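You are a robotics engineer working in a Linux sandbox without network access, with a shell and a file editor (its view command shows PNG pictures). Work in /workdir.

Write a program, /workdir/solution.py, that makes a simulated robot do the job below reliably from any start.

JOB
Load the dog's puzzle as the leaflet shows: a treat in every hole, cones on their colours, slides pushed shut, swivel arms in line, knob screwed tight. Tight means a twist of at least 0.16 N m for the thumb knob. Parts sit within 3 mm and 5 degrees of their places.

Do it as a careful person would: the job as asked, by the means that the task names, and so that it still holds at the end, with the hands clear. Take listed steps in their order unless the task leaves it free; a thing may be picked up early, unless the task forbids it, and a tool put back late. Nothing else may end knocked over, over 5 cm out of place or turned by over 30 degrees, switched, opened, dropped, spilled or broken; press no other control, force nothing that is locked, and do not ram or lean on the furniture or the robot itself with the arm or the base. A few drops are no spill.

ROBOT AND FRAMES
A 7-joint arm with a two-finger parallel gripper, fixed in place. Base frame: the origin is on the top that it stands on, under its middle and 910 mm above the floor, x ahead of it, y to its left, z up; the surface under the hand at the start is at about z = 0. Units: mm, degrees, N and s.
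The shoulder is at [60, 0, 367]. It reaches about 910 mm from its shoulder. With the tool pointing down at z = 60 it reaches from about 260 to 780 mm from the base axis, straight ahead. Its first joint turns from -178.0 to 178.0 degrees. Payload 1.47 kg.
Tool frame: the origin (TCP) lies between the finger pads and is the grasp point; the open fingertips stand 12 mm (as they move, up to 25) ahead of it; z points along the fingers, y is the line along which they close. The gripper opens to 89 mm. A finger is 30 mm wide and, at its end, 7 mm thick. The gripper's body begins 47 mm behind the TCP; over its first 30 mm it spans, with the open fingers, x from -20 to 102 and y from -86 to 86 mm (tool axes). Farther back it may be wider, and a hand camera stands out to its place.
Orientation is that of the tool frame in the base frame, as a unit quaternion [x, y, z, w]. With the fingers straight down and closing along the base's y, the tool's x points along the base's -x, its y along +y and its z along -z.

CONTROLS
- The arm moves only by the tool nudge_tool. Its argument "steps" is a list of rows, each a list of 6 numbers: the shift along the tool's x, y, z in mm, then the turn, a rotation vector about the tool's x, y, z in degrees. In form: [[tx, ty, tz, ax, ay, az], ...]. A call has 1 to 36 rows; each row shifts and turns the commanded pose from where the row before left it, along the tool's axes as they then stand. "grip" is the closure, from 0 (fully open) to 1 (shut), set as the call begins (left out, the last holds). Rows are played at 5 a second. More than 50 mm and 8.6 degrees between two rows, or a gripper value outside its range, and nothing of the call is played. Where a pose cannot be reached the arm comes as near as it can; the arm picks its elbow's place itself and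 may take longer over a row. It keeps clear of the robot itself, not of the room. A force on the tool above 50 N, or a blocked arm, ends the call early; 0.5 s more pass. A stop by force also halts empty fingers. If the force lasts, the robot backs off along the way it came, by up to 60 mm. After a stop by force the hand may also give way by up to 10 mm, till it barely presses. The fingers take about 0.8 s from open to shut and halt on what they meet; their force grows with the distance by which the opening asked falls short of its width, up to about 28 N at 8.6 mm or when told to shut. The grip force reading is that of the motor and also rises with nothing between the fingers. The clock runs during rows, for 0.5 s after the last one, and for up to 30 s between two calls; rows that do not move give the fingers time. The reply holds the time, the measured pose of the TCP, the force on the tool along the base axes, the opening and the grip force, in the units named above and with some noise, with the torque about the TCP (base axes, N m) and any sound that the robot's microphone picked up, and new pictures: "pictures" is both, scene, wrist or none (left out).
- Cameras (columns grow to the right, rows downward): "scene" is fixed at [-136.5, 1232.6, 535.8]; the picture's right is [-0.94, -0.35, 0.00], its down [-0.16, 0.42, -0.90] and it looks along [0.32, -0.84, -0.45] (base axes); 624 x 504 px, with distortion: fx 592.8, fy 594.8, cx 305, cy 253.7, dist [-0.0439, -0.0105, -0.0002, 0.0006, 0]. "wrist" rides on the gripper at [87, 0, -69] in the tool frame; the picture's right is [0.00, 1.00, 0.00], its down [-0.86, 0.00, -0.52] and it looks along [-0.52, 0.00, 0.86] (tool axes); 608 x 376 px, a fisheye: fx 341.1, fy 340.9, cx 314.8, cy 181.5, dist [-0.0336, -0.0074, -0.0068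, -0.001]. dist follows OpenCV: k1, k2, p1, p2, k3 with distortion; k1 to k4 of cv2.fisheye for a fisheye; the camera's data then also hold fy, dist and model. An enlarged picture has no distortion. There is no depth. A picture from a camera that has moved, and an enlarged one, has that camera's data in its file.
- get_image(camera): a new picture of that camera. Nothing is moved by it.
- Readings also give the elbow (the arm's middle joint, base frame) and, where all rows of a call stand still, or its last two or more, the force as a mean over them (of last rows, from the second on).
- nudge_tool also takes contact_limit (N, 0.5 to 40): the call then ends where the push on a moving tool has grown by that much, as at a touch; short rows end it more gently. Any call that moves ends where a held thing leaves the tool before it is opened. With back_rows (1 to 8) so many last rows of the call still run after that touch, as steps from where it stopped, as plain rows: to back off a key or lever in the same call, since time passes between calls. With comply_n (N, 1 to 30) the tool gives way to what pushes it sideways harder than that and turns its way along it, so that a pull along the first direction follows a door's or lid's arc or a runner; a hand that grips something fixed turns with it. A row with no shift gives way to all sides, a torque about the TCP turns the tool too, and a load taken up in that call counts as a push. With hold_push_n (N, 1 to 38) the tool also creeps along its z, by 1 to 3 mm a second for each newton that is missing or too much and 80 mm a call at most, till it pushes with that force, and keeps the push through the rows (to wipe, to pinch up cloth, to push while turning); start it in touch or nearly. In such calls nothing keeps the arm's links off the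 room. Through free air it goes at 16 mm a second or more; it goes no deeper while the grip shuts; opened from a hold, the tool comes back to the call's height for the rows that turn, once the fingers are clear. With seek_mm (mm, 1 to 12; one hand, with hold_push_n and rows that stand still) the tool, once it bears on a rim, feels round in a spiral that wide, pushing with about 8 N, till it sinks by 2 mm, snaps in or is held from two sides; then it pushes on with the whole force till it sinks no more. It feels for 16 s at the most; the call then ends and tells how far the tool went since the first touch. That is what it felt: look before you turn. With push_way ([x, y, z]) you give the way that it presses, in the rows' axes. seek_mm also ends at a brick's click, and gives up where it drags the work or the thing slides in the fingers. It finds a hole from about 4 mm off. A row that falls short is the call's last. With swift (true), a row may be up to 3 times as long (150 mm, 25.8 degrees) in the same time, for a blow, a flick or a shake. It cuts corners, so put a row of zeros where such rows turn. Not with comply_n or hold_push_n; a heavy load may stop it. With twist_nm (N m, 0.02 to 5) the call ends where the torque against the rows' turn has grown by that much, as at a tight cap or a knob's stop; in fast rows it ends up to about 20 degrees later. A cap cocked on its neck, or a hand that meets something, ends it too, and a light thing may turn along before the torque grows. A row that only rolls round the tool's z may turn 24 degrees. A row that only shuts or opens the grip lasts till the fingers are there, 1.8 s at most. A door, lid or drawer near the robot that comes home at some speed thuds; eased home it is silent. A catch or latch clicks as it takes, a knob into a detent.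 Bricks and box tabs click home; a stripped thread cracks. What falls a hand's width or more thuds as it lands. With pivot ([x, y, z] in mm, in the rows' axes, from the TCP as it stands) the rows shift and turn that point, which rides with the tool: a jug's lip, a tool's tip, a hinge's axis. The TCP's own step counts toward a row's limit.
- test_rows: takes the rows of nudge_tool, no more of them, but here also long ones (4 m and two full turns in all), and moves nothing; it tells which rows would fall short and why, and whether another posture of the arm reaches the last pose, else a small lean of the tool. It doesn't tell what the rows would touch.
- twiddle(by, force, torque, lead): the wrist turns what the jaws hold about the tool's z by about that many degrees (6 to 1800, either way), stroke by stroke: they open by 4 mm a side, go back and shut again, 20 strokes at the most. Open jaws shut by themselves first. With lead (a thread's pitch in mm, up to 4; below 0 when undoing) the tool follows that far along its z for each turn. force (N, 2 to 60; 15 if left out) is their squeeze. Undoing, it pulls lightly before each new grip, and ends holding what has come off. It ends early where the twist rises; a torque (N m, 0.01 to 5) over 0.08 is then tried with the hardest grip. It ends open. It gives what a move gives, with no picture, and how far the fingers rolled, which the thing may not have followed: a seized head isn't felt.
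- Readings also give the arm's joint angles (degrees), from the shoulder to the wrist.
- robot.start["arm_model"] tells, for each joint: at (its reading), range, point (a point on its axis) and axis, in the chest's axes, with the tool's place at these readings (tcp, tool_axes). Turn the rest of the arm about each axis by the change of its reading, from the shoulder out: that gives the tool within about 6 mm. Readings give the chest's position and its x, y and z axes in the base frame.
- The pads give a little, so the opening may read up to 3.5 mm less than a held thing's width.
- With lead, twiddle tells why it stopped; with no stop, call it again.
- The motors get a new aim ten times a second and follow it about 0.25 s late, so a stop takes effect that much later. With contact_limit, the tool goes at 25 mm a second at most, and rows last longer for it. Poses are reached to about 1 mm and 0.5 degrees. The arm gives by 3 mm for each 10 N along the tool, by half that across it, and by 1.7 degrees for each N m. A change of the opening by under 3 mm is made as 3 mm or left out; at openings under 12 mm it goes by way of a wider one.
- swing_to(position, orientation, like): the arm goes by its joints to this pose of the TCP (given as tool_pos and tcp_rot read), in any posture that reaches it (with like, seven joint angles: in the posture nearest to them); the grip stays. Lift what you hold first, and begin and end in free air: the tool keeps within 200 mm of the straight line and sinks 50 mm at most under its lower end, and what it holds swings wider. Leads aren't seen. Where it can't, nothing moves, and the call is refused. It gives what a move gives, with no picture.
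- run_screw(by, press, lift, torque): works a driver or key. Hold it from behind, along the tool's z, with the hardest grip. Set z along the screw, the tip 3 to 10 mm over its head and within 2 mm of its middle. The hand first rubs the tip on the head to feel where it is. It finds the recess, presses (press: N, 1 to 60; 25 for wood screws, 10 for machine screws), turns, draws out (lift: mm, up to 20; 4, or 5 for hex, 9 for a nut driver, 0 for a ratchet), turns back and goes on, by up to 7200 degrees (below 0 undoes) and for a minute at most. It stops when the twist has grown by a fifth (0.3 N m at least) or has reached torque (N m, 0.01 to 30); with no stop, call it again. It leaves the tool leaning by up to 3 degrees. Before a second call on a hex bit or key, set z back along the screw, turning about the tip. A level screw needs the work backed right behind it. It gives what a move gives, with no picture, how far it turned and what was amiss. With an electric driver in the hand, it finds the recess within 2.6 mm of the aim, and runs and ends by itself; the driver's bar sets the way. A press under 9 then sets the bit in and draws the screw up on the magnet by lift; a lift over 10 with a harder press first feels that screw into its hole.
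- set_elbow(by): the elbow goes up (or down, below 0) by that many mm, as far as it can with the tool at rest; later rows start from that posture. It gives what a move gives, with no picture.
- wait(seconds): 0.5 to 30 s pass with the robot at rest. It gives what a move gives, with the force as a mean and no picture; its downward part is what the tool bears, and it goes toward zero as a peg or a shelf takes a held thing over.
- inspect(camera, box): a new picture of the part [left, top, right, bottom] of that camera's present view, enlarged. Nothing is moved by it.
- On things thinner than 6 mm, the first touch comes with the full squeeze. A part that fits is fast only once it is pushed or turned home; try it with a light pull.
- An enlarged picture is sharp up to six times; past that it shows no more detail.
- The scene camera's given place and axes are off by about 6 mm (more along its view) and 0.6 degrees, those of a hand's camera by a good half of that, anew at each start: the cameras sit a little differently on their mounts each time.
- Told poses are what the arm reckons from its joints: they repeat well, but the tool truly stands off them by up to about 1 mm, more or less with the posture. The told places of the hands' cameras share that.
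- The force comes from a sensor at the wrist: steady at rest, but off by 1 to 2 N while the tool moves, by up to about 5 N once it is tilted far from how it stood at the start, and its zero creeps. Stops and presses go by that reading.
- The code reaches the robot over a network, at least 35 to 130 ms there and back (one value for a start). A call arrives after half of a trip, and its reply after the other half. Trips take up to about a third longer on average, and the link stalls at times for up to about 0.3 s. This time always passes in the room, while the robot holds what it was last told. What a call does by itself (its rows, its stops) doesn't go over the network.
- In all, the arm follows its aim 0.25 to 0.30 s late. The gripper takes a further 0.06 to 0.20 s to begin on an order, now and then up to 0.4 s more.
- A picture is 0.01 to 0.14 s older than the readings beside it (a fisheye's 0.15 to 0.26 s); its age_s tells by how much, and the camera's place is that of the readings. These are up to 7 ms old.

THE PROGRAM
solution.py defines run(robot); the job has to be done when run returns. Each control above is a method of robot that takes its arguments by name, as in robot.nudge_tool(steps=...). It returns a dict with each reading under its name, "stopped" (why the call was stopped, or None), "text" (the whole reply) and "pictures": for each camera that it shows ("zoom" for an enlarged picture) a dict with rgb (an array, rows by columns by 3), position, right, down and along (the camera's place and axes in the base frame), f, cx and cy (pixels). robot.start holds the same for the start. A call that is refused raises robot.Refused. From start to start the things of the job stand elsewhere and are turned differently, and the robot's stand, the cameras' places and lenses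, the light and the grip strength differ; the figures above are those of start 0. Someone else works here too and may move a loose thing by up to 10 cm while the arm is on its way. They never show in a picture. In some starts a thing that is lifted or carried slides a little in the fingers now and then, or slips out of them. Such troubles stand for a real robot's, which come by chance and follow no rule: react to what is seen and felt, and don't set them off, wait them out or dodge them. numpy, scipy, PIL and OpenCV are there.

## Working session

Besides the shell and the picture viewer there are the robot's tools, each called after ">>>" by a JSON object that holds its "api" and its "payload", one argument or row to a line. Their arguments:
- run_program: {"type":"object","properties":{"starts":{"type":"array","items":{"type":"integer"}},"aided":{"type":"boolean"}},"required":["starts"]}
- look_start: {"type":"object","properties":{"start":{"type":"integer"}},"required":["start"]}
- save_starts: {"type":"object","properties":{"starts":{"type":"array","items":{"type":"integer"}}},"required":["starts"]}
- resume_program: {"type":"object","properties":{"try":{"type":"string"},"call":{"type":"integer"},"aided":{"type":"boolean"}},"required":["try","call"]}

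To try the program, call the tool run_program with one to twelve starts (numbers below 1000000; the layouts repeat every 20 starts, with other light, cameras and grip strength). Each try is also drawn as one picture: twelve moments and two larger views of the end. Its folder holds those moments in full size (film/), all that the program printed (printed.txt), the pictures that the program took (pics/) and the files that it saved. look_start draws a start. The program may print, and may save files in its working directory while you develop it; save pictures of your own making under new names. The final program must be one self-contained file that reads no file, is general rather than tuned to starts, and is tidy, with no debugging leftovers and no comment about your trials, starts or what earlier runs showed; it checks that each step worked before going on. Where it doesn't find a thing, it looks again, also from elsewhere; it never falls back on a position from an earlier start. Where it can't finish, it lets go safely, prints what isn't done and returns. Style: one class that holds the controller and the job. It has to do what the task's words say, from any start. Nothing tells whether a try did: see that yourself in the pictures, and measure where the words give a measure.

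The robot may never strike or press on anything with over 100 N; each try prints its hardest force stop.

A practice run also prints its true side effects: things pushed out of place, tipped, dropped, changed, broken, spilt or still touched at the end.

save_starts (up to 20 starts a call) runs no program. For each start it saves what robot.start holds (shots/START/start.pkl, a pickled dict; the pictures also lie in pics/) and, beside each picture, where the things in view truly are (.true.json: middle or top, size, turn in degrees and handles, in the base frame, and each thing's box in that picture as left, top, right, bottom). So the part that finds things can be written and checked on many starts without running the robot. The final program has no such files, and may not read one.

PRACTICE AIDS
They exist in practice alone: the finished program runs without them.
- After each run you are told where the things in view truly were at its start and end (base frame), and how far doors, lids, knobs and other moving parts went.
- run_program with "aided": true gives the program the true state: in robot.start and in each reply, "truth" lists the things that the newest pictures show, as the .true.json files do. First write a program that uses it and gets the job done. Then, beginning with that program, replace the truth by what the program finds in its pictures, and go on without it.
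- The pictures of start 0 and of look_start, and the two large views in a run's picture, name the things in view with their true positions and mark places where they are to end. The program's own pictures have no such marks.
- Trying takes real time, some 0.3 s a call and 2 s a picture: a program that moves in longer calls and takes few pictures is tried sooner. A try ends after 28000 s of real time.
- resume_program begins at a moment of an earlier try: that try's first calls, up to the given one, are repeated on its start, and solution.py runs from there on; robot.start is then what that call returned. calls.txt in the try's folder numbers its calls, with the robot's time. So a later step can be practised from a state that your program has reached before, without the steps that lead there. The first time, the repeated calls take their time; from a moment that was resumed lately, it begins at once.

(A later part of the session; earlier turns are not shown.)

```bash
cd /workdir; ls runs/010_start6 | head -5; ls runs/010_start6 | wc -l; grep -v "^ *travel.*True" runs/010_start6/log.txt | cut -c1-170 | sed -n 1,75p
```

```text
calls.txt
film
film.png
log.txt
maps.pkl
108
>survey  @1.3 #1
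<survey -> [v1,v2,v3,v4,v5,v6,v7,v8] (0.6)
>calibrate [v1,v2,v3,v4,v5,v6,v7,v8] @28.4 #25
<calibrate -> True (2.5)
recognise arm <[ 396. -126.    0.] y160.0 t0.0> 0.86 [v1,v2,v3,v4,v5,v6,v7,v8] -> {kind=arm pose=<[ 400.7 -125.2    9.2] y165.2 t1.1> merit=1.65} (0.0)
recognise arm <[ 204. -112.    0.] y90.0 t0.0> 0.69 [v1,v2,v3,v4,v5,v6,v7,v8] -> {kind=arm pose=<[ 207.4 -108.4    8.4] y90.7 t0.9> merit=1.38} (0.0)
recognise arm <[616. 876.   0.] y0.0 t0.0> 0.56 [v1,v2,v3,v4,v5,v6,v7,v8] -> {kind=arm pose=<[614.3 878.    0.1] y1.2 t0.4> merit=1.10} (0.0)
recognise arm <[552. 382.   0.] y90.0 t0.0> 0.52 [v1,v2,v3,v4,v5,v6,v7,v8] -> None (0.0)
recognise arm <[754. 192.   0.] y60.0 t0.0> 0.50 [v1,v2,v3,v4,v5,v6,v7,v8] -> None (0.0)
recognise arm <[658. 834.   0.] y90.0 t0.0> 0.49 [v1,v2,v3,v4,v5,v6,v7,v8] -> None (0.0)
recognise arm <[634. 126.   0.] y140.0 t0.0> 0.46 [v1,v2,v3,v4,v5,v6,v7,v8] -> None (0.0)
recognise arm <[608. 844.   0.] y130.0 t0.0> 0.45 [v1,v2,v3,v4,v5,v6,v7,v8] -> None (0.0)
recognise arm <[318. 834.   0.] y90.0 t0.0> 0.45 [v1,v2,v3,v4,v5,v6,v7,v8] -> None (0.0)
recognise arm <[550. 254.   0.] y90.0 t0.0> 0.44 [v1,v2,v3,v4,v5,v6,v7,v8] -> None (0.0)
recognise arm <[622.  44.   0.] y10.0 t0.0> 0.41 [v1,v2,v3,v4,v5,v6,v7,v8] -> None (0.0)
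recognise arm <[746. 120.   0.] y90.0 t0.0> 0.40 [v1,v2,v3,v4,v5,v6,v7,v8] -> None (0.0)
recognise arm <[780.  26.   0.] y90.0 t0.0> 0.39 [v1,v2,v3,v4,v5,v6,v7,v8] -> None (0.0)
recognise arm <[744.   2.   0.] y170.0 t0.0> 0.39 [v1,v2,v3,v4,v5,v6,v7,v8] -> {kind=arm pose=<[742.8   2.4  -0.2] y169.2 t0.4> merit=1.13} (0.0)
recognise arm <[586. 434.   0.] y20.0 t0.0> 0.39 [v1,v2,v3,v4,v5,v6,v7,v8] -> None (0.0)
recognise arm <[778. 130.   0.] y90.0 t0.0> 0.38 [v1,v2,v3,v4,v5,v6,v7,v8] -> None (0.0)
recognise arm <[636. 764.   0.] y60.0 t0.0> 0.37 [v1,v2,v3,v4,v5,v6,v7,v8] -> None (0.0)
recognise arm <[324. 764.   0.] y100.0 t0.0> 0.37 [v1,v2,v3,v4,v5,v6,v7,v8] -> None (0.0)
recognise arm <[-100.  646.    0.] y90.0 t0.0> 0.37 [v1,v2,v3,v4,v5,v6,v7,v8] -> None (0.0)
recognise arm <[638.  80.   0.] y70.0 t0.0> 0.35 [v1,v2,v3,v4,v5,v6,v7,v8] -> None (0.0)
recognise arm <[562. 182.   0.] y100.0 t0.0> 0.34 [v1,v2,v3,v4,v5,v6,v7,v8] -> None (0.0)
recognise arm <[370. 740.   0.] y160.0 t0.0> 0.33 [v1,v2,v3,v4,v5,v6,v7,v8] -> None (0.0)
recognise arm <[ 734. -136.    0.] y100.0 t0.0> 0.33 [v1,v2,v3,v4,v5,v6,v7,v8] -> None (0.0)
recognise arm <[674.  20.   0.] y160.0 t0.0> 0.32 [v1,v2,v3,v4,v5,v6,v7,v8] -> None (0.0)
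recognise arm <[-98. 716.   0.] y90.0 t0.0> 0.32 [v1,v2,v3,v4,v5,v6,v7,v8] -> None (0.0)
recognise arm <[612. 102.   0.] y20.0 t0.0> 0.30 [v1,v2,v3,v4,v5,v6,v7,v8] -> None (0.0)
recognise arm <[-100.  576.    0.] y90.0 t0.0> 0.30 [v1,v2,v3,v4,v5,v6,v7,v8] -> None (0.0)
recognise lid <[ 296. -266.    0.] y90.0 t0.0> 0.89 [v1,v2,v3,v4,v5,v6,v7,v8] -> {kind=lid pose=<[ 294.9 -266.3    3.2] y85.2 t5.4> merit=1.35} (0.0)
recognise lid <[776. 602.   0.] y90.0 t0.0> 0.63 [v1,v2,v3,v4,v5,v6,v7,v8] -> {kind=lid pose=<[776.3 606.2   0.4] y89.2 t1.0> merit=1.00} (0.0)
recognise lid <[776. 672.   0.] y90.0 t0.0> 0.52 [v1,v2,v3,v4,v5,v6,v7,v8] -> None (0.0)
recognise lid <[628. 548.   0.] y90.0 t0.0> 0.36 [v1,v2,v3,v4,v5,v6,v7,v8] -> None (0.0)
recognise lid <[776. 532.   0.] y90.0 t0.0> 0.32 [v1,v2,v3,v4,v5,v6,v7,v8] -> None (0.0)
recognise slide <[774. 696.   0.] y90.0 t0.0> 0.63 [v1,v2,v3,v4,v5,v6,v7,v8] -> None (0.0)
recognise slide <[480. -40.   0.] y60.0 t0.0> 0.57 [v1,v2,v3,v4,v5,v6,v7,v8] -> {kind=slide pose=<[479.5 -39.8  -2.3] y63.9 t1.4> merit=1.23} (0.0)
recognise slide <[ 478. -272.    0.] y60.0 t0.0> 0.52 [v1,v2,v3,v4,v5,v6,v7,v8] -> {kind=slide pose=<[ 475.1 -271.6   -2.7] y57.4 t3.0> merit=0.91} (0.0)
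recognise slide <[628. 584.   0.] y90.0 t0.0> 0.32 [v1,v2,v3,v4,v5,v6,v7,v8] -> None (0.0)
recognise treat <[264. 660.   0.] y0.0 t0.0> 0.83 [v1,v2,v3,v4,v5,v6,v7,v8] -> {kind=treat pose=<[265.  660.4  10.3] y-0.7 t1.7> merit=1.45} (0.0)
recognise treat <[198. 582.   0.] y0.0 t0.0> 0.80 [v1,v2,v3,v4,v5,v6,v7,v8] -> {kind=treat pose=<[197.4 582.7   9.9] y0.9 t4.0> merit=1.37} (0.0)
recognise treat <[142. 742.   0.] y0.0 t0.0> 0.80 [v1,v2,v3,v4,v5,v6,v7,v8] -> {kind=treat pose=<[142.4 744.5   0.2] y0.2 t1.4> merit=1.32} (0.0)
recognise treat <[ 44. 602.   0.] y0.0 t0.0> 0.79 [v1,v2,v3,v4,v5,v6,v7,v8] -> {kind=treat pose=<[ 42.8 604.2  -5. ] y0.3 t2.0> merit=1.22} (0.0)
recognise treat <[240. 370.   0.] y0.0 t0.0> 0.78 [v1,v2,v3,v4,v5,v6,v7,v8] -> {kind=treat pose=<[233.6 368.9  -1.9] y1.2 t1.7> merit=1.53} (0.0)
recognise treat <[304. 344.   0.] y0.0 t0.0> 0.78 [v1,v2,v3,v4,v5,v6,v7,v8] -> {kind=treat pose=<[300.2 343.8  -0.6] y-0.4 t2.6> merit=1.51} (0.0)
recognise treat <[ 76. 372.   0.] y0.0 t0.0> 0.74 [v1,v2,v3,v4,v5,v6,v7,v8] -> {kind=treat pose=<[ 77.2 372.2   1.3] y0.4 t2.6> merit=1.13} (0.0)
recognise treat <[ 80. 306.   0.] y0.0 t0.0> 0.71 [v1,v2,v3,v4,v5,v6,v7,v8] -> {kind=treat pose=<[ 76.6 302.2  -2.4] y3.9 t1.5> merit=1.37} (0.0)
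recognise treat <[474. 356.   0.] y0.0 t0.0> 0.70 [v1,v2,v3,v4,v5,v6,v7,v8] -> {kind=treat pose=<[471.8 354.    1.1] y0.0 t2.3> merit=1.46} (0.0)
recognise treat <[790. 530.   0.] y0.0 t0.0> 0.67 [v1,v2,v3,v4,v5,v6,v7,v8] -> {kind=treat pose=<[790.4 532.1   0.1] y-0.2 t0.1> merit=0.96} (0.0)
recognise treat <[454. 294.   0.] y0.0 t0.0> 0.64 [v1,v2,v3,v4,v5,v6,v7,v8] -> {kind=treat pose=<[452.1 293.2   0.8] y-0.8 t2.9> merit=1.38} (0.0)
recognise treat <[786. 682.   0.] y0.0 t0.0> 0.56 [v1,v2,v3,v4,v5,v6,v7,v8] -> None (0.0)
recognise treat <[788. 710.   0.] y0.0 t0.0> 0.42 [v1,v2,v3,v4,v5,v6,v7,v8] -> None (0.0)
recognise treat <[626. 598.   0.] y0.0 t0.0> 0.40 [v1,v2,v3,v4,v5,v6,v7,v8] -> None (0.0)
recognise treat <[764. 682.   0.] y0.0 t0.0> 0.39 [v1,v2,v3,v4,v5,v6,v7,v8] -> None (0.0)
recognise treat <[140. 234.   0.] y0.0 t0.0> 0.36 [v1,v2,v3,v4,v5,v6,v7,v8] -> None (0.0)
recognise treat <[624. 578.   0.] y0.0 t0.0> 0.34 [v1,v2,v3,v4,v5,v6,v7,v8] -> None (0.0)
recognise treat <[796. 284.   0.] y0.0 t0.0> 0.33 [v1,v2,v3,v4,v5,v6,v7,v8] -> None (0.0)
recognise treat <[550. 322.   0.] y0.0 t0.0> 0.32 [v1,v2,v3,v4,v5,v6,v7,v8] -> None (0.0)
recognise treat <[562. 626.   0.] y0.0 t0.0> 0.31 [v1,v2,v3,v4,v5,v6,v7,v8] -> None (0.0)
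recognise knob <[ 112. -274.    0.] y0.0 t0.0> 0.80 [v1,v2,v3,v4,v5,v6,v7,v8] -> {kind=knob pose=<[ 111.7 -272.8   -0.1] y-0.6 t1.6> merit=1.53} (0.0)
recognise knob <[ 416. -174.    0.] y0.0 t0.0> 0.51 [v1,v2,v3,v4,v5,v6,v7,v8] -> None (0.0)
recognise knob <[ 394. -166.    0.] y0.0 t0.0> 0.47 [v1,v2,v3,v4,v5,v6,v7,v8] -> None (0.0)
recognise knob <[246. -48.   0.] y0.0 t0.0> 0.46 [v1,v2,v3,v4,v5,v6,v7,v8] -> None (0.0)
recognise knob <[186. -36.   0.] y0.0 t0.0> 0.37 [v1,v2,v3,v4,v5,v6,v7,v8] -> None (0.0)
recognise knob <[ 372. -158.    0.] y0.0 t0.0> 0.37 [v1,v2,v3,v4,v5,v6,v7,v8] -> None (0.0)
recognise knob <[ 336. -252.    0.] y0.0 t0.0> 0.36 [v1,v2,v3,v4,v5,v6,v7,v8] -> None (0.0)
recognise knob <[ 334. -228.    0.] y0.0 t0.0> 0.31 [v1,v2,v3,v4,v5,v6,v7,v8] -> None (0.0)
recognise blue <[428. 642.   0.] y0.0 t0.0> 0.86 [v1,v2,v3,v4,v5,v6,v7,v8] -> {kind=blue pose=<[430.  641.1  10.3] y-2.0 t3.6> merit=1.60} (0.0)
recognise green <[510. 596.   0.] y0.0 t0.0> 0.93 [v1,v2,v3,v4,v5,v6,v7,v8] -> {kind=green pose=<[509.7 593.9   2.1] y1.6 t4.3> merit=1.88} (0.0)
recognise yellow <[290. 454.   0.] y0.0 t0.0> 0.93 [v1,v2,v3,v4,v5,v6,v7,v8] -> {kind=yellow pose=<[286.5 451.7  11.9] y2.0 t2.4> merit=1.59} (0.0)
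recognise red <[ -2. 446.   0.] y0.0 t0.0> 0.93 [v1,v2,v3,v4,v5,v6,v7,v8] -> {kind=red pose=<[ -1.5 443.8  -2.9] y-1.2 t2.9> merit=1.53} (0.0)
>study {kind=knob pose=<[ 111.7 -272.8   -0.1] y-0.6 t1.6> merit=1.53} @50.2 #39
  recognise arm <[ -50. -196.    0.] y90.0 t0.0> 0.61 [v19] -> {kind=arm pose=<[ -46.5 -196.     4.2] y90.4 t4.7> merit=1.05} (0.0)
  recognise arm <[ -18. -216.    0.] y50.0 t0.0> 0.50 [v19] -> None (0.0)
```

```bash
cd /workdir && ls && cat build.sh && wc -l src/* && cat src/a_head.py
```

```text
build.sh
c1.py
c2.py
dbg.py
e1.py
e2.py
e3.py
e4.py
e5.py
final.py
g1.py
g2.py
he6.pkl
kin.py
lib.py
m1.py
m2.py
m3.py
meas.py
mk.sh
mont.py
off.py
pics
runs
shots
solution.py
src
start0
t1.py
t2.py
t3.py
t4.py
vis.py
x_study.py
x_survey.py
#!/bin/bash
# ./build.sh [experiment.py]: final.py = the program; solution.py = program + debug hooks (+ experiment); ./build.sh final: solution.py = program
cd /workdir; cat src/a_head.py src/c_move.py src/b_see.py src/d_scene.py $(ls src/[e-z]_*.py 2>/dev/null) > final.py
if [ "$1" = final ]; then cp final.py solution.py; else cat final.py dbg.py ${1:-x_full.py} > solution.py; fi
python -c "import ast;ast.parse(open('solution.py').read())"
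  176 src/a_head.py
  279 src/b_see.py
  257 src/c_move.py
  229 src/d_scene.py
  941 total
"""Loads the dog's puzzle as its leaflet shows, guided by the wrist camera.

The robot surveys the counter, calibrates its camera on the puzzle's base and then
fetches part after part: it measures the part, plans a grasp that suits both the
pick and the seat, measures the part again in the fingers, seats it by touch and
looks whether it sits. Lengths are in mm, angles in degrees, poses are 4x4 matrices.
"""
from types import SimpleNamespace as Record

import cv2
import numpy as np
from scipy import ndimage
from scipy.spatial.transform import Rotation

X, Y, Z = np.eye(3)


def shift(x=0.0, y=0.0, z=0.0):
    """Translations; the arguments broadcast."""
    offset = np.stack(np.broadcast_arrays(x, y, z), -1)
    pose = np.zeros(offset.shape[:-1] + (4, 4)) + np.eye(4)
    pose[..., :3, 3] = offset
    return pose


def turn(axis, angle):
    """Rotations about a unit axis through the origin; the angle broadcasts."""
    cross = np.zeros((4, 4))
    cross[:3, :3] = np.cross(np.eye(3), axis)
    angle = np.radians(angle)[..., None, None]
    return np.eye(4) + np.sin(angle) * cross + (1 - np.cos(angle)) * (cross @ cross)


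def step(vector):
    """The pose for a shift and a rotation vector, six numbers."""
    pose = shift(*vector[:3])
    pose[:3, :3] = Rotation.from_rotvec(vector[3:], degrees=True).as_matrix()
    return pose


def gap(start, end):
    """Shift and rotation vector from one pose to another, along the base axes."""
    spin = Rotation.from_matrix(end[..., :3, :3] @ start[..., :3, :3].swapaxes(-1, -2))
    return np.concatenate([end[..., :3, 3] - start[..., :3, 3], spin.as_rotvec(degrees=True)], -1)


def moved(pose, vector):
    """The pose after a shift and a turn about its own origin, along the base axes."""
    return shift(*pose[:3, 3]) @ step(vector) @ shift(*-pose[:3, 3]) @ pose


def carry(pose, points):
    return points @ pose[..., :3, :3].swapaxes(-1, -2) + pose[..., None, :3, 3]


def norm(vectors):
    return np.linalg.norm(vectors, axis=-1)


def unit(vectors):
    return vectors / (norm(vectors)[..., None] + 1e-12)


def tilt(pose):
    """The angle between a pose's z axis and the vertical."""
    return np.degrees(np.arccos(np.clip(pose[..., 2, 2], -1, 1)))


def heading(vector):
    return np.degrees(np.arctan2(vector[..., 1], vector[..., 0]))


def dotted(starts, ends, left, right, sharp):
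    """Points along edges, as rows: place, direction, both faces' normals, length, sharpness."""
    lengths = norm(ends - starts)
    counts = np.ceil(lengths / 4).astype(int)
    edge = np.repeat(np.arange(len(counts)), counts)
    along = np.concatenate([(np.arange(n) + 0.5) / n for n in counts])[:, None]
    run = (ends - starts)[edge]
    return np.c_[starts[edge] + along * run, unit(run), left[edge], right[edge],
                 lengths[edge] / counts[edge], sharp[edge]]


def solid(profile, core=(0, 0), at=(0, 0), sides=32):
    """A convex body: a profile of (radius, height) swept round a rectangle of half sizes core."""
    radius, height = np.array(profile, float).T
    angle = (np.arange(sides) + 0.5) * 2 * np.pi / sides
    spoke = np.c_[np.cos(angle), np.sin(angle)]
    plan = at + np.sign(spoke) * core + radius[:, None, None] * spoke
    rings = np.dstack([plan, np.repeat(height[:, None], sides, 1)])
    out, up = np.r_[0, np.diff(height), 0][:, None], np.r_[-1, -np.diff(radius), 1][:, None]
    between = angle + np.pi / sides
    faces = unit(np.dstack([out * np.cos(between), out * np.sin(between), up + 0 * between]))
    starts = np.r_[rings, rings[:-1]].reshape(-1, 3)
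    ends = np.r_[np.roll(rings, -1, 1), rings[1:]].reshape(-1, 3)
    left = np.r_[faces[:-1], np.roll(faces[1:-1], 1, 1)].reshape(-1, 3)
    right = np.r_[faces[1:], faces[1:-1]].reshape(-1, 3)
    normals = np.unique(faces.reshape(-1, 3).round(9), axis=0)
    corners = rings.reshape(-1, 3)
    return Record(corners=corners, normals=normals, offsets=(corners @ normals.T).max(0),
                  edges=dotted(starts, ends, left, right, (left * right).sum(1) < 0.75))


def block(x0, x1, y0, y1, z0, z1):
    return solid([(0, z0), (0, z1)], (abs(x1 - x0) / 2, abs(y1 - y0) / 2),
                 ((x0 + x1) / 2, (y0 + y1) / 2), 4)


def circle(radius, x, y, z, facing=1):
    """The edge points of a hole's rim or a painted circle on a level face."""
    angle = np.linspace(0, 2 * np.pi, 33)
    ring = np.c_[x + radius * np.cos(angle), y + radius * np.sin(angle), z + 0 * angle]
    normal = np.tile(facing * Z, (32, 1))
    return dotted(ring[:-1], ring[1:], normal, normal, np.ones(32))


def shape(solids, marks=(), seen_from=-1, **traits):
    """A thing made of convex bodies; its edges below the height seen_from are not used."""
    corners = np.vstack([body.corners for body in solids])
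    edges = np.vstack([body.edges for body in solids] + list(marks))
    return Record(solids=solids, corners=corners, middle=(corners.min(0) + corners.max(0)) / 2,
                  edges=edges[edges[:, 2] > seen_from], **traits)


# The puzzle, in the frame of its base: x along the long side, y away from the channel.
DECK, CHANNEL_Y, CHANNEL_FLOOR, POST_Y, POST_TOP = 34.0, -66.0, 26.0, 40.0, 104.5
RINGS = {'blue': (110, 5), 'green': (110, 70), 'yellow': (-110, 70), 'red': (-110, 5)}
BASE = shape(
    [solid([(8, 0), (8, DECK)], (142, 97)),
     solid([(4, DECK), (4, POST_TOP - 1.2), (2.8, POST_TOP)], at=(0, POST_Y), sides=16)]
    + [block(45 * i, 112 * i, CHANNEL_Y + 18 * j, CHANNEL_Y + 34 * j, DECK, DECK + 3)
       for i in (-1, 1) for j in (-1, 1)],
    [circle(28, x, y, DECK) for x, y in RINGS.values()], seen_from=DECK - 0.1, round=False)
CHANNEL = block(-104, 104, CHANNEL_Y - 22, CHANNEL_Y + 22, 0, CHANNEL_FLOOR)
WELLS = ([solid([(28, DECK - 5), (28, DECK)], at=place, sides=16) for place in RINGS.values()]
         + [solid([(14, 20), (14, CHANNEL_FLOOR)], at=(x, CHANNEL_Y), sides=16) for x in (-80, 80)])
BASE_TINT = np.array([1.42, 1.0, 0.42])  # of its wood, in linear light

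# Each part stands on z = 0. width: between the pads; side: the heights where pads can bear;
# tips: heights for the fingertips, best first; rests: the tilts in which it may be found;
# rights: the tilt from which it falls back on its foot; count: how many there are.
CONE = dict(solids=[solid([(21, 0), (21, 28), (15.5, 38), (4.75, 48), (0.2, 50)])],
            marks=[circle(18.5, 0, 0, 0, -1)], round=True, width=42, side=(0, 28),
            tips=(14, 17, 20, 22), rests=(0, 18, 90, 122), rights=15, count=1)
PARTS = {
    'arm': shape([solid([(6, 0), (6, 23)], (54, 17))],
                 [circle(4.35, 0, 0, 23), circle(14.8, -36, 0, 23), circle(14.8, 36, 0, 23)],
                 colour='white', round=False, width=46, side=(0, 23), tips=(9, 12, 15),
                 rests=(0,), rights=0, count=2),
    'lid': shape([solid([(6, 0), (6, 12)], (54, 17))], [circle(4.4, 0, 0, 12)],
                 colour='brown', round=False, width=46, side=(0, 12), tips=(2.5, 4, 6),
                 rests=(0,), rights=0, count=1),
    'slide': shape([solid([(2, 0), (2, 7)], (23, 21)), solid([(8, 7), (8, 26), (6, 28)])],
                   colour='brown', round=False, width=16, side=(7, 26), tips=(13, 16, 19),
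                   rests=(0,), rights=0, count=2),
    'treat': shape([solid([(9, 0), (11, 2), (11, 14), (9, 16)], sides=24)], [circle(5, 0, 0, 16)],
                   colour='brown', round=True, width=22, side=(2, 14), tips=(8, 6, 9.5, 4),
                   rests=(0, 38, 90), rights=30, count=10),
    'knob': shape([solid([(7, 0), (7, 8)]), solid([(14.8, 8), (14.8, 20.3), (11.6, 23.4)])],
                  colour='black', round=True, width=29.5, side=(8, 20.3), tips=(8, 10, 12),
                  rests=(0, 60, 90, 180), rights=8, count=1),
    **{colour: shape(colour=colour, **CONE) for colour in RINGS},
}

# The robot's own stand and its hand behind the fingers (tool frame).
POLE, POLE_CLEARANCE = (-110, 170), 125
STAND = [block(-140, 135, -110, 216, 0, 100), solid([(107, 0), (107, 60)]),
         solid([(65, 100), (65, 430)], at=(60, 0)), solid([(45, 100), (45, 900)], at=POLE)]
PALM = [block(-20, 20, -52, 52, -77, -47), block(-37, 37, -50, 50, -150, -77),
        block(74, 110, -14, 14, -98, -62), block(37, 74, -6, 6, -135, -85),
        block(-62, -37, -16, 16, -135, -95), block(-40, 40, -56, 56, -190, -150)]
FULL_OPENING = 88.7
GOOD_FIT, FAIR_FIT = 0.75, 0.5      # shares of a model's edges found in the pictures
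MAT_HEIGHT, CLUTTER_HEIGHT = 10.0, 340.0
FLIP = np.diag([1.0, -1.0, -1.0, 1.0])
MAP_CORNER, MAP_SIZE = np.array([-450.0, -900.0]), (1380, 1800)
```

```bash
cd /workdir && cat src/c_move.py
```

```text
class PuzzleLoader:
    """The controller and the job."""

    def __init__(self, robot):
        self.robot, self.state = robot, robot.start
        self.aim = self.tool()              # the pose last commanded
        self.hand_eye = np.eye(4)           # correction of the camera's mount, in the tool frame
        self.balance = np.ones(3, np.float32)
        self.counter_warmth = 0.03
        self.base = self.held = None
        self.loose, self.seated, self.album = [], [], []
        self.ground = np.zeros(MAP_SIZE, np.float32)
        self.elbow_room = np.full(MAP_SIZE, 500, np.float32)    # distance to bulky things
        self.tabletop = self.in_view = self.in_the_open = None
        self.lens = self.record(robot.start['pictures']['wrist'])
        model, chest = robot.start['arm_model'], shift(*robot.start['chest position'])
        chest[:3, :3] = np.transpose(robot.start['chest axes'])
        tcp = shift(*model['tcp'])
        tcp[:3, :3] = Rotation.from_matrix(np.transpose(model['tool_axes'])).as_matrix()
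        self.arm = Record(at=np.array(model['at']), limits=np.transpose(model['range']),
                          points=carry(chest, np.array(model['point'])), tool=chest @ tcp,
                          axes=unit(np.array(model['axis']) @ chest[:3, :3].T))
        self.shoulder = self.arm.points[0]
        self.redraw()

    # ---------------------------------------------------------------- the arm and the hand

    def tool(self):
        pose = shift(*self.state['tool_pos'])
        pose[:3, :3] = Rotation.from_quat(self.state['tcp_rot']).as_matrix()
        return pose

    @staticmethod
    def fingertip(opening):
        """How far the fingertips stand ahead of the TCP; they swing on links."""
        return np.sqrt(57.4 ** 2 - (opening - 17) ** 2 / 4) - 32.2

    def fingers(self, opening):
        tip, half = self.fingertip(opening), opening / 2
        return [body for side in (-1, 1) for body in (
            block(-15, 15, side * half, side * (half + 7), tip - 39, tip),
            block(-9, 9, side * (half + 7), side * (half + 14), tip - 39, tip - 11),
            block(-15, 15, side * (half + 1), side * (half + 18), tip - 52, tip - 39),
            block(-15, 15, side * (half - 8), side * (half + 42), tip - 100, tip - 52))]

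    def forward(self, joints):
        """Tool poses, and the joints' places and axes, for rows of joint angles."""
        frames, places, axes = np.eye(4) + np.zeros((len(joints), 1, 1)), [], []
        for point, axis, angle in zip(self.arm.points, self.arm.axes, (joints - self.arm.at).T):
            places.append(frames[:, :3, :3] @ point + frames[:, :3, 3])
            axes.append(frames[:, :3, :3] @ axis)
            frames = frames @ (shift(*point) @ turn(axis, angle) @ shift(*-point))
        return frames @ self.arm.tool, np.stack(places, 1), np.stack(axes, 1)

    def inverse(self, poses, seed=None):
        """Elbow-up joint angles for rows of tool poses, and whether they reach them."""
        if seed is None:
            joints = np.tile([0.0, 10, 0, 120, 0, 50, 0], (len(poses), 1))
            joints[:, 0] = heading(poses[:, :3, 3] - 200 * poses[:, :3, 2] - self.shoulder)
            rest = self.forward(joints)[0][:, :3, :3].swapaxes(1, 2) @ poses[:, :3, :3]
            joints[:, 6] = np.degrees(np.arctan2(rest[:, 1, 0] - rest[:, 0, 1],
                                                 rest[:, 0, 0] + rest[:, 1, 1]))
        else:
            joints = seed + np.zeros((len(poses), 7))
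        freedom = np.array([1, 1, 0.15, 1, 1, 1, 1])
        low, high = self.arm.limits + np.array([[6], [-6]])
        low[3] = 33                         # short of the stretched elbow
        for _ in range(30):
            now, places, axes = self.forward(joints)
            error = gap(now, poses) * [1, 1, 1, 3.5, 3.5, 3.5]
            slope = np.dstack([np.radians(np.cross(axes, now[:, None, :3, 3] - places)), 3.5 * axes])
            slope = slope * freedom[:, None]
            pull = np.linalg.solve(slope.swapaxes(1, 2) @ slope + 0.02 * np.eye(6), error[..., None])
            change = freedom * (slope @ pull)[..., 0]
            change /= np.maximum(1, abs(change).max(1, keepdims=True) / 20)
            joints = np.clip(joints + change, low, high)
            if abs(change).max() < 0.02:
                break
        return joints, norm(error) < 1

    def line(self, goal, pace=40.0, **options):
        """Moves the tool straight to a pose, pace mm a row; False if something stopped it."""
        start, way = self.aim, gap(self.aim, goal)
        count = int(np.clip(np.ceil(max(norm(way[:3]) / pace, norm(way[3:]) / 6)), 1, 36))
        poses = [moved(start, way * row / count) for row in range(count + 1)]
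        rows = [gap(np.eye(4), np.linalg.inv(before) @ after).tolist()
                for before, after in zip(poses, poses[1:])]
        self.state = self.robot.nudge_tool(steps=rows, **options)
        self.aim = self.tool() if self.state['stopped'] else goal
        return not self.state['stopped']

    def feel(self, goal, pace=5.0, force=4.0):
        """A slow straight move that ends at the first touch; False if it did touch."""
        return self.line(goal, pace, contact_limit=force)

    def rise(self, height):
        return self.line(shift(z=height) @ self.aim, 15)

    def trim(self, goal):
        """Works off the arm's own positioning error."""
        for _ in range(3):
            error = gap(self.tool(), goal)
            if norm(error[:2]) < 0.25 and abs(error[2]) < 0.5 and norm(error[3:]) < 0.35:
                return
            self.feel(moved(self.aim, 0.8 * error))

    def open_to(self, opening):
        grip = float(np.clip(1 - opening / FULL_OPENING, 0, 1))
        self.state = self.robot.nudge_tool(steps=[[0.0] * 6], grip=grip)

    def swing(self, goal, joints):
        """Moves by the joints, in legs short enough to stay near the straight line."""
        start = np.array(self.state['joint angles'])
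        legs = int(abs(joints[0] - start[0]) // 65) + 1
        stops = np.linspace(start, joints, legs + 1)[1:]
        for pose, like in zip([*self.forward(stops)[0][:-1], goal], stops):
            try:
                self.state = self.robot.swing_to(
                    position=pose[:3, 3].tolist(), like=like.tolist(),
                    orientation=Rotation.from_matrix(pose[:3, :3]).as_quat().tolist())
            except self.robot.Refused:
                return False
            self.aim = self.tool() if self.state['stopped'] else pose
            if self.state['stopped']:
                return False
        return True

    def travel(self, goal):
        """Takes the hand to a pose through free air, as high as the way needs; False if it can't."""
        (end,), (reached,) = self.inverse(goal[None])
        if not reached:
            return False
        start, routes = np.array(self.state['joint angles']), []
        top = max(self.aim[2, 3], goal[2, 3])
        for extra, level in enumerate([None, *np.minimum(top + np.arange(0, 360, 50), max(top, 440))]):
            stops = [] if level is None else [*self.above(self.aim, start, level),
                                              *self.above(goal, end, level)]
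            stops.append((goal, end))
            postures = [start] + [joints for _, joints in stops]
            path = np.vstack([np.linspace(one, other, 8 + int(abs(other - one).max() / 6))
                              for one, other in zip(postures, postures[1:])])
            hazard = self.hazard(path).sum()
            routes.append((hazard + 8 * extra, stops))
            if hazard == 0:
                break
        return all(self.swing(*stop) for stop in min(routes, key=lambda route: route[0])[1])

    def above(self, pose, joints, level):
        """A waypoint over a pose at the given level, moved toward mid reach if need be."""
        if level - pose[2, 3] < 15:
            return []
        radial = (pose[:3, 3] - self.shoulder) * [1, 1, 0]
        offsets = np.linspace(0, 1, 9)[:, None] * (430 * unit(radial) - radial)
        poses = shift(offsets[:, 0], offsets[:, 1], level - pose[2, 3]) @ pose
        postures, reached = self.inverse(poses, joints)
        reached &= self.cramped(postures) <= max(self.cramped(joints[None])[0], 5)
        return [(poses[index], postures[index]) for index in np.flatnonzero(reached)[:1]]

    # ---------------------------------------------------------------- keeping clear

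    def likeliest(self, kind):
        """The most credible loose parts of a kind, as many as must still lie about."""
        left = PARTS[kind].count - sum(seat.kind == kind for seat in self.seated)
        left -= bool(self.held and self.held.kind == kind)
        parts = [part for part in self.loose if part.kind == kind]
        return sorted(parts, key=lambda part: -part.merit)[:left]

    def bodies(self, without=None):
        """The convex bodies of the base and the parts, each with its pose."""
        things = [(self.base, BASE)] if self.base is not None else []
        things += [(self.base @ seat.pose, PARTS[seat.kind]) for seat in self.seated]
        things += [(part.pose, model) for kind, model in PARTS.items()
                   for part in self.likeliest(kind) if part is not without]
        return [(pose, body) for pose, model in things for body in model.solids]

    def redraw(self, without=None):
        """Draws the height maps (1 mm cells), widened by several margins."""
        heights = self.ground.copy()

        def stamp(pose, body, combine=np.maximum):
            corners = carry(pose, body.corners)
            cells = corners[:, :2] - MAP_CORNER
            low = np.clip(cells.min(0), 0, MAP_SIZE).astype(int)
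            patch = heights[low[0]:max(int(cells[:, 0].max()) + 2, 0),
                            low[1]:max(int(cells[:, 1].max()) + 2, 0)]
            if patch.size:
                inside = self.footprint(body, pose, patch.shape, MAP_CORNER + low, 1)
                patch[inside] = combine(patch[inside], corners[:, 2].max())

        for index, (pose, body) in enumerate(self.bodies(without)):
            stamp(pose, body)
            if index == 0 and self.base is not None:
                stamp(self.base, CHANNEL, np.minimum)
        for body in STAND:
            stamp(np.eye(4), body)
        self.heights = {0: heights}
        for narrow, wide in ((0, 2), (2, 6), (6, 12)):
            self.heights[wide] = cv2.dilate(self.heights[narrow], self.disc(wide - narrow))
        for margin in (22, 45):
            coarse = cv2.dilate(self.heights[12][::4, ::4], self.disc((margin - 10) // 4))
            self.heights[margin] = coarse.repeat(4, 0).repeat(4, 1)

    @staticmethod
    def read(layer, points):
        """A map's values under some points."""
        cells = np.clip((points[..., :2] - MAP_CORNER + 0.5).astype(int), 0, np.array(MAP_SIZE) - 1)
        return layer[cells[..., 0], cells[..., 1]]

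    def depth(self, margin, points):
        """How far the deepest of the points lies under the height map with that margin."""
        return (self.read(self.heights[margin], points) - points[..., 2]).max(-1)

    def crowding(self, points, margin):
        """A cost for points that come within a margin of the bulky things on the counter."""
        room = np.maximum(self.read(self.elbow_room, points), points[..., 2] - CLUTTER_HEIGHT)
        room = room.min(-1)
        return 0.4 * np.maximum(margin - room, 0) + 5 * np.maximum(margin - 22 - room, 0)

    @staticmethod
    def lattice(bodies, spacing):
        """Points on the faces of the bodies' bounding boxes."""
        points = []
        for body in bodies:
            low, high = body.corners.min(0), body.corners.max(0)
            ticks = [np.linspace(a, b, int(np.ceil((b - a) / spacing)) + 1) for a, b in zip(low, high)]
            box = np.stack(np.meshgrid(*ticks), -1).reshape(-1, 3)
            points.append(box[((box == low) | (box == high)).any(1)])
        return np.vstack(points)

    def hand_points(self, opening):
        """Points on the fingers' ends, and on the rest of the hand."""
        fingers = self.fingers(opening)
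        return (self.lattice(fingers[0:2] + fingers[4:6], 8),
                self.lattice(fingers[2:4] + fingers[6:8] + PALM, 19))

    def cramped(self, joints):
        """A cost for postures that bring the arm's links near the room or the robot's pole."""
        places = self.forward(joints)[1][:, :, None]
        share = np.linspace(0, 1, 5)[:, None]
        upper, fore, wrist = (places[:, a] + share * (places[:, b] - places[:, a])
                              for a, b in ((1, 3), (3, 5), (5, 6)))
        links = np.concatenate([fore[:, 2:], wrist], 1)
        pole = norm(np.concatenate([upper, fore], 1)[..., :2] - POLE).min(1)
        return (5 * np.maximum(POLE_CLEARANCE - pole, 0) + self.crowding(links, 70)
                + 0.5 * np.maximum(self.depth(45, links) + 45, 0))

    def hazard(self, joints):
        """A cost for postures in which the hand, its load or the arm would pass things closely."""
        points = np.vstack(self.hand_points(self.state['gripper_width']))
        if self.held:
            load = self.lattice(PARTS[self.held.kind].solids, 15)
            points = np.r_[points, carry(self.held.offset, load)]
        points = carry(self.forward(joints)[0], points)
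        return (np.clip(self.depth(22, points) + 20, 0, 20) + self.crowding(points, 30)
                + 10 * np.clip(self.depth(6, points) + 5, 0, 40) + self.cramped(joints))
```

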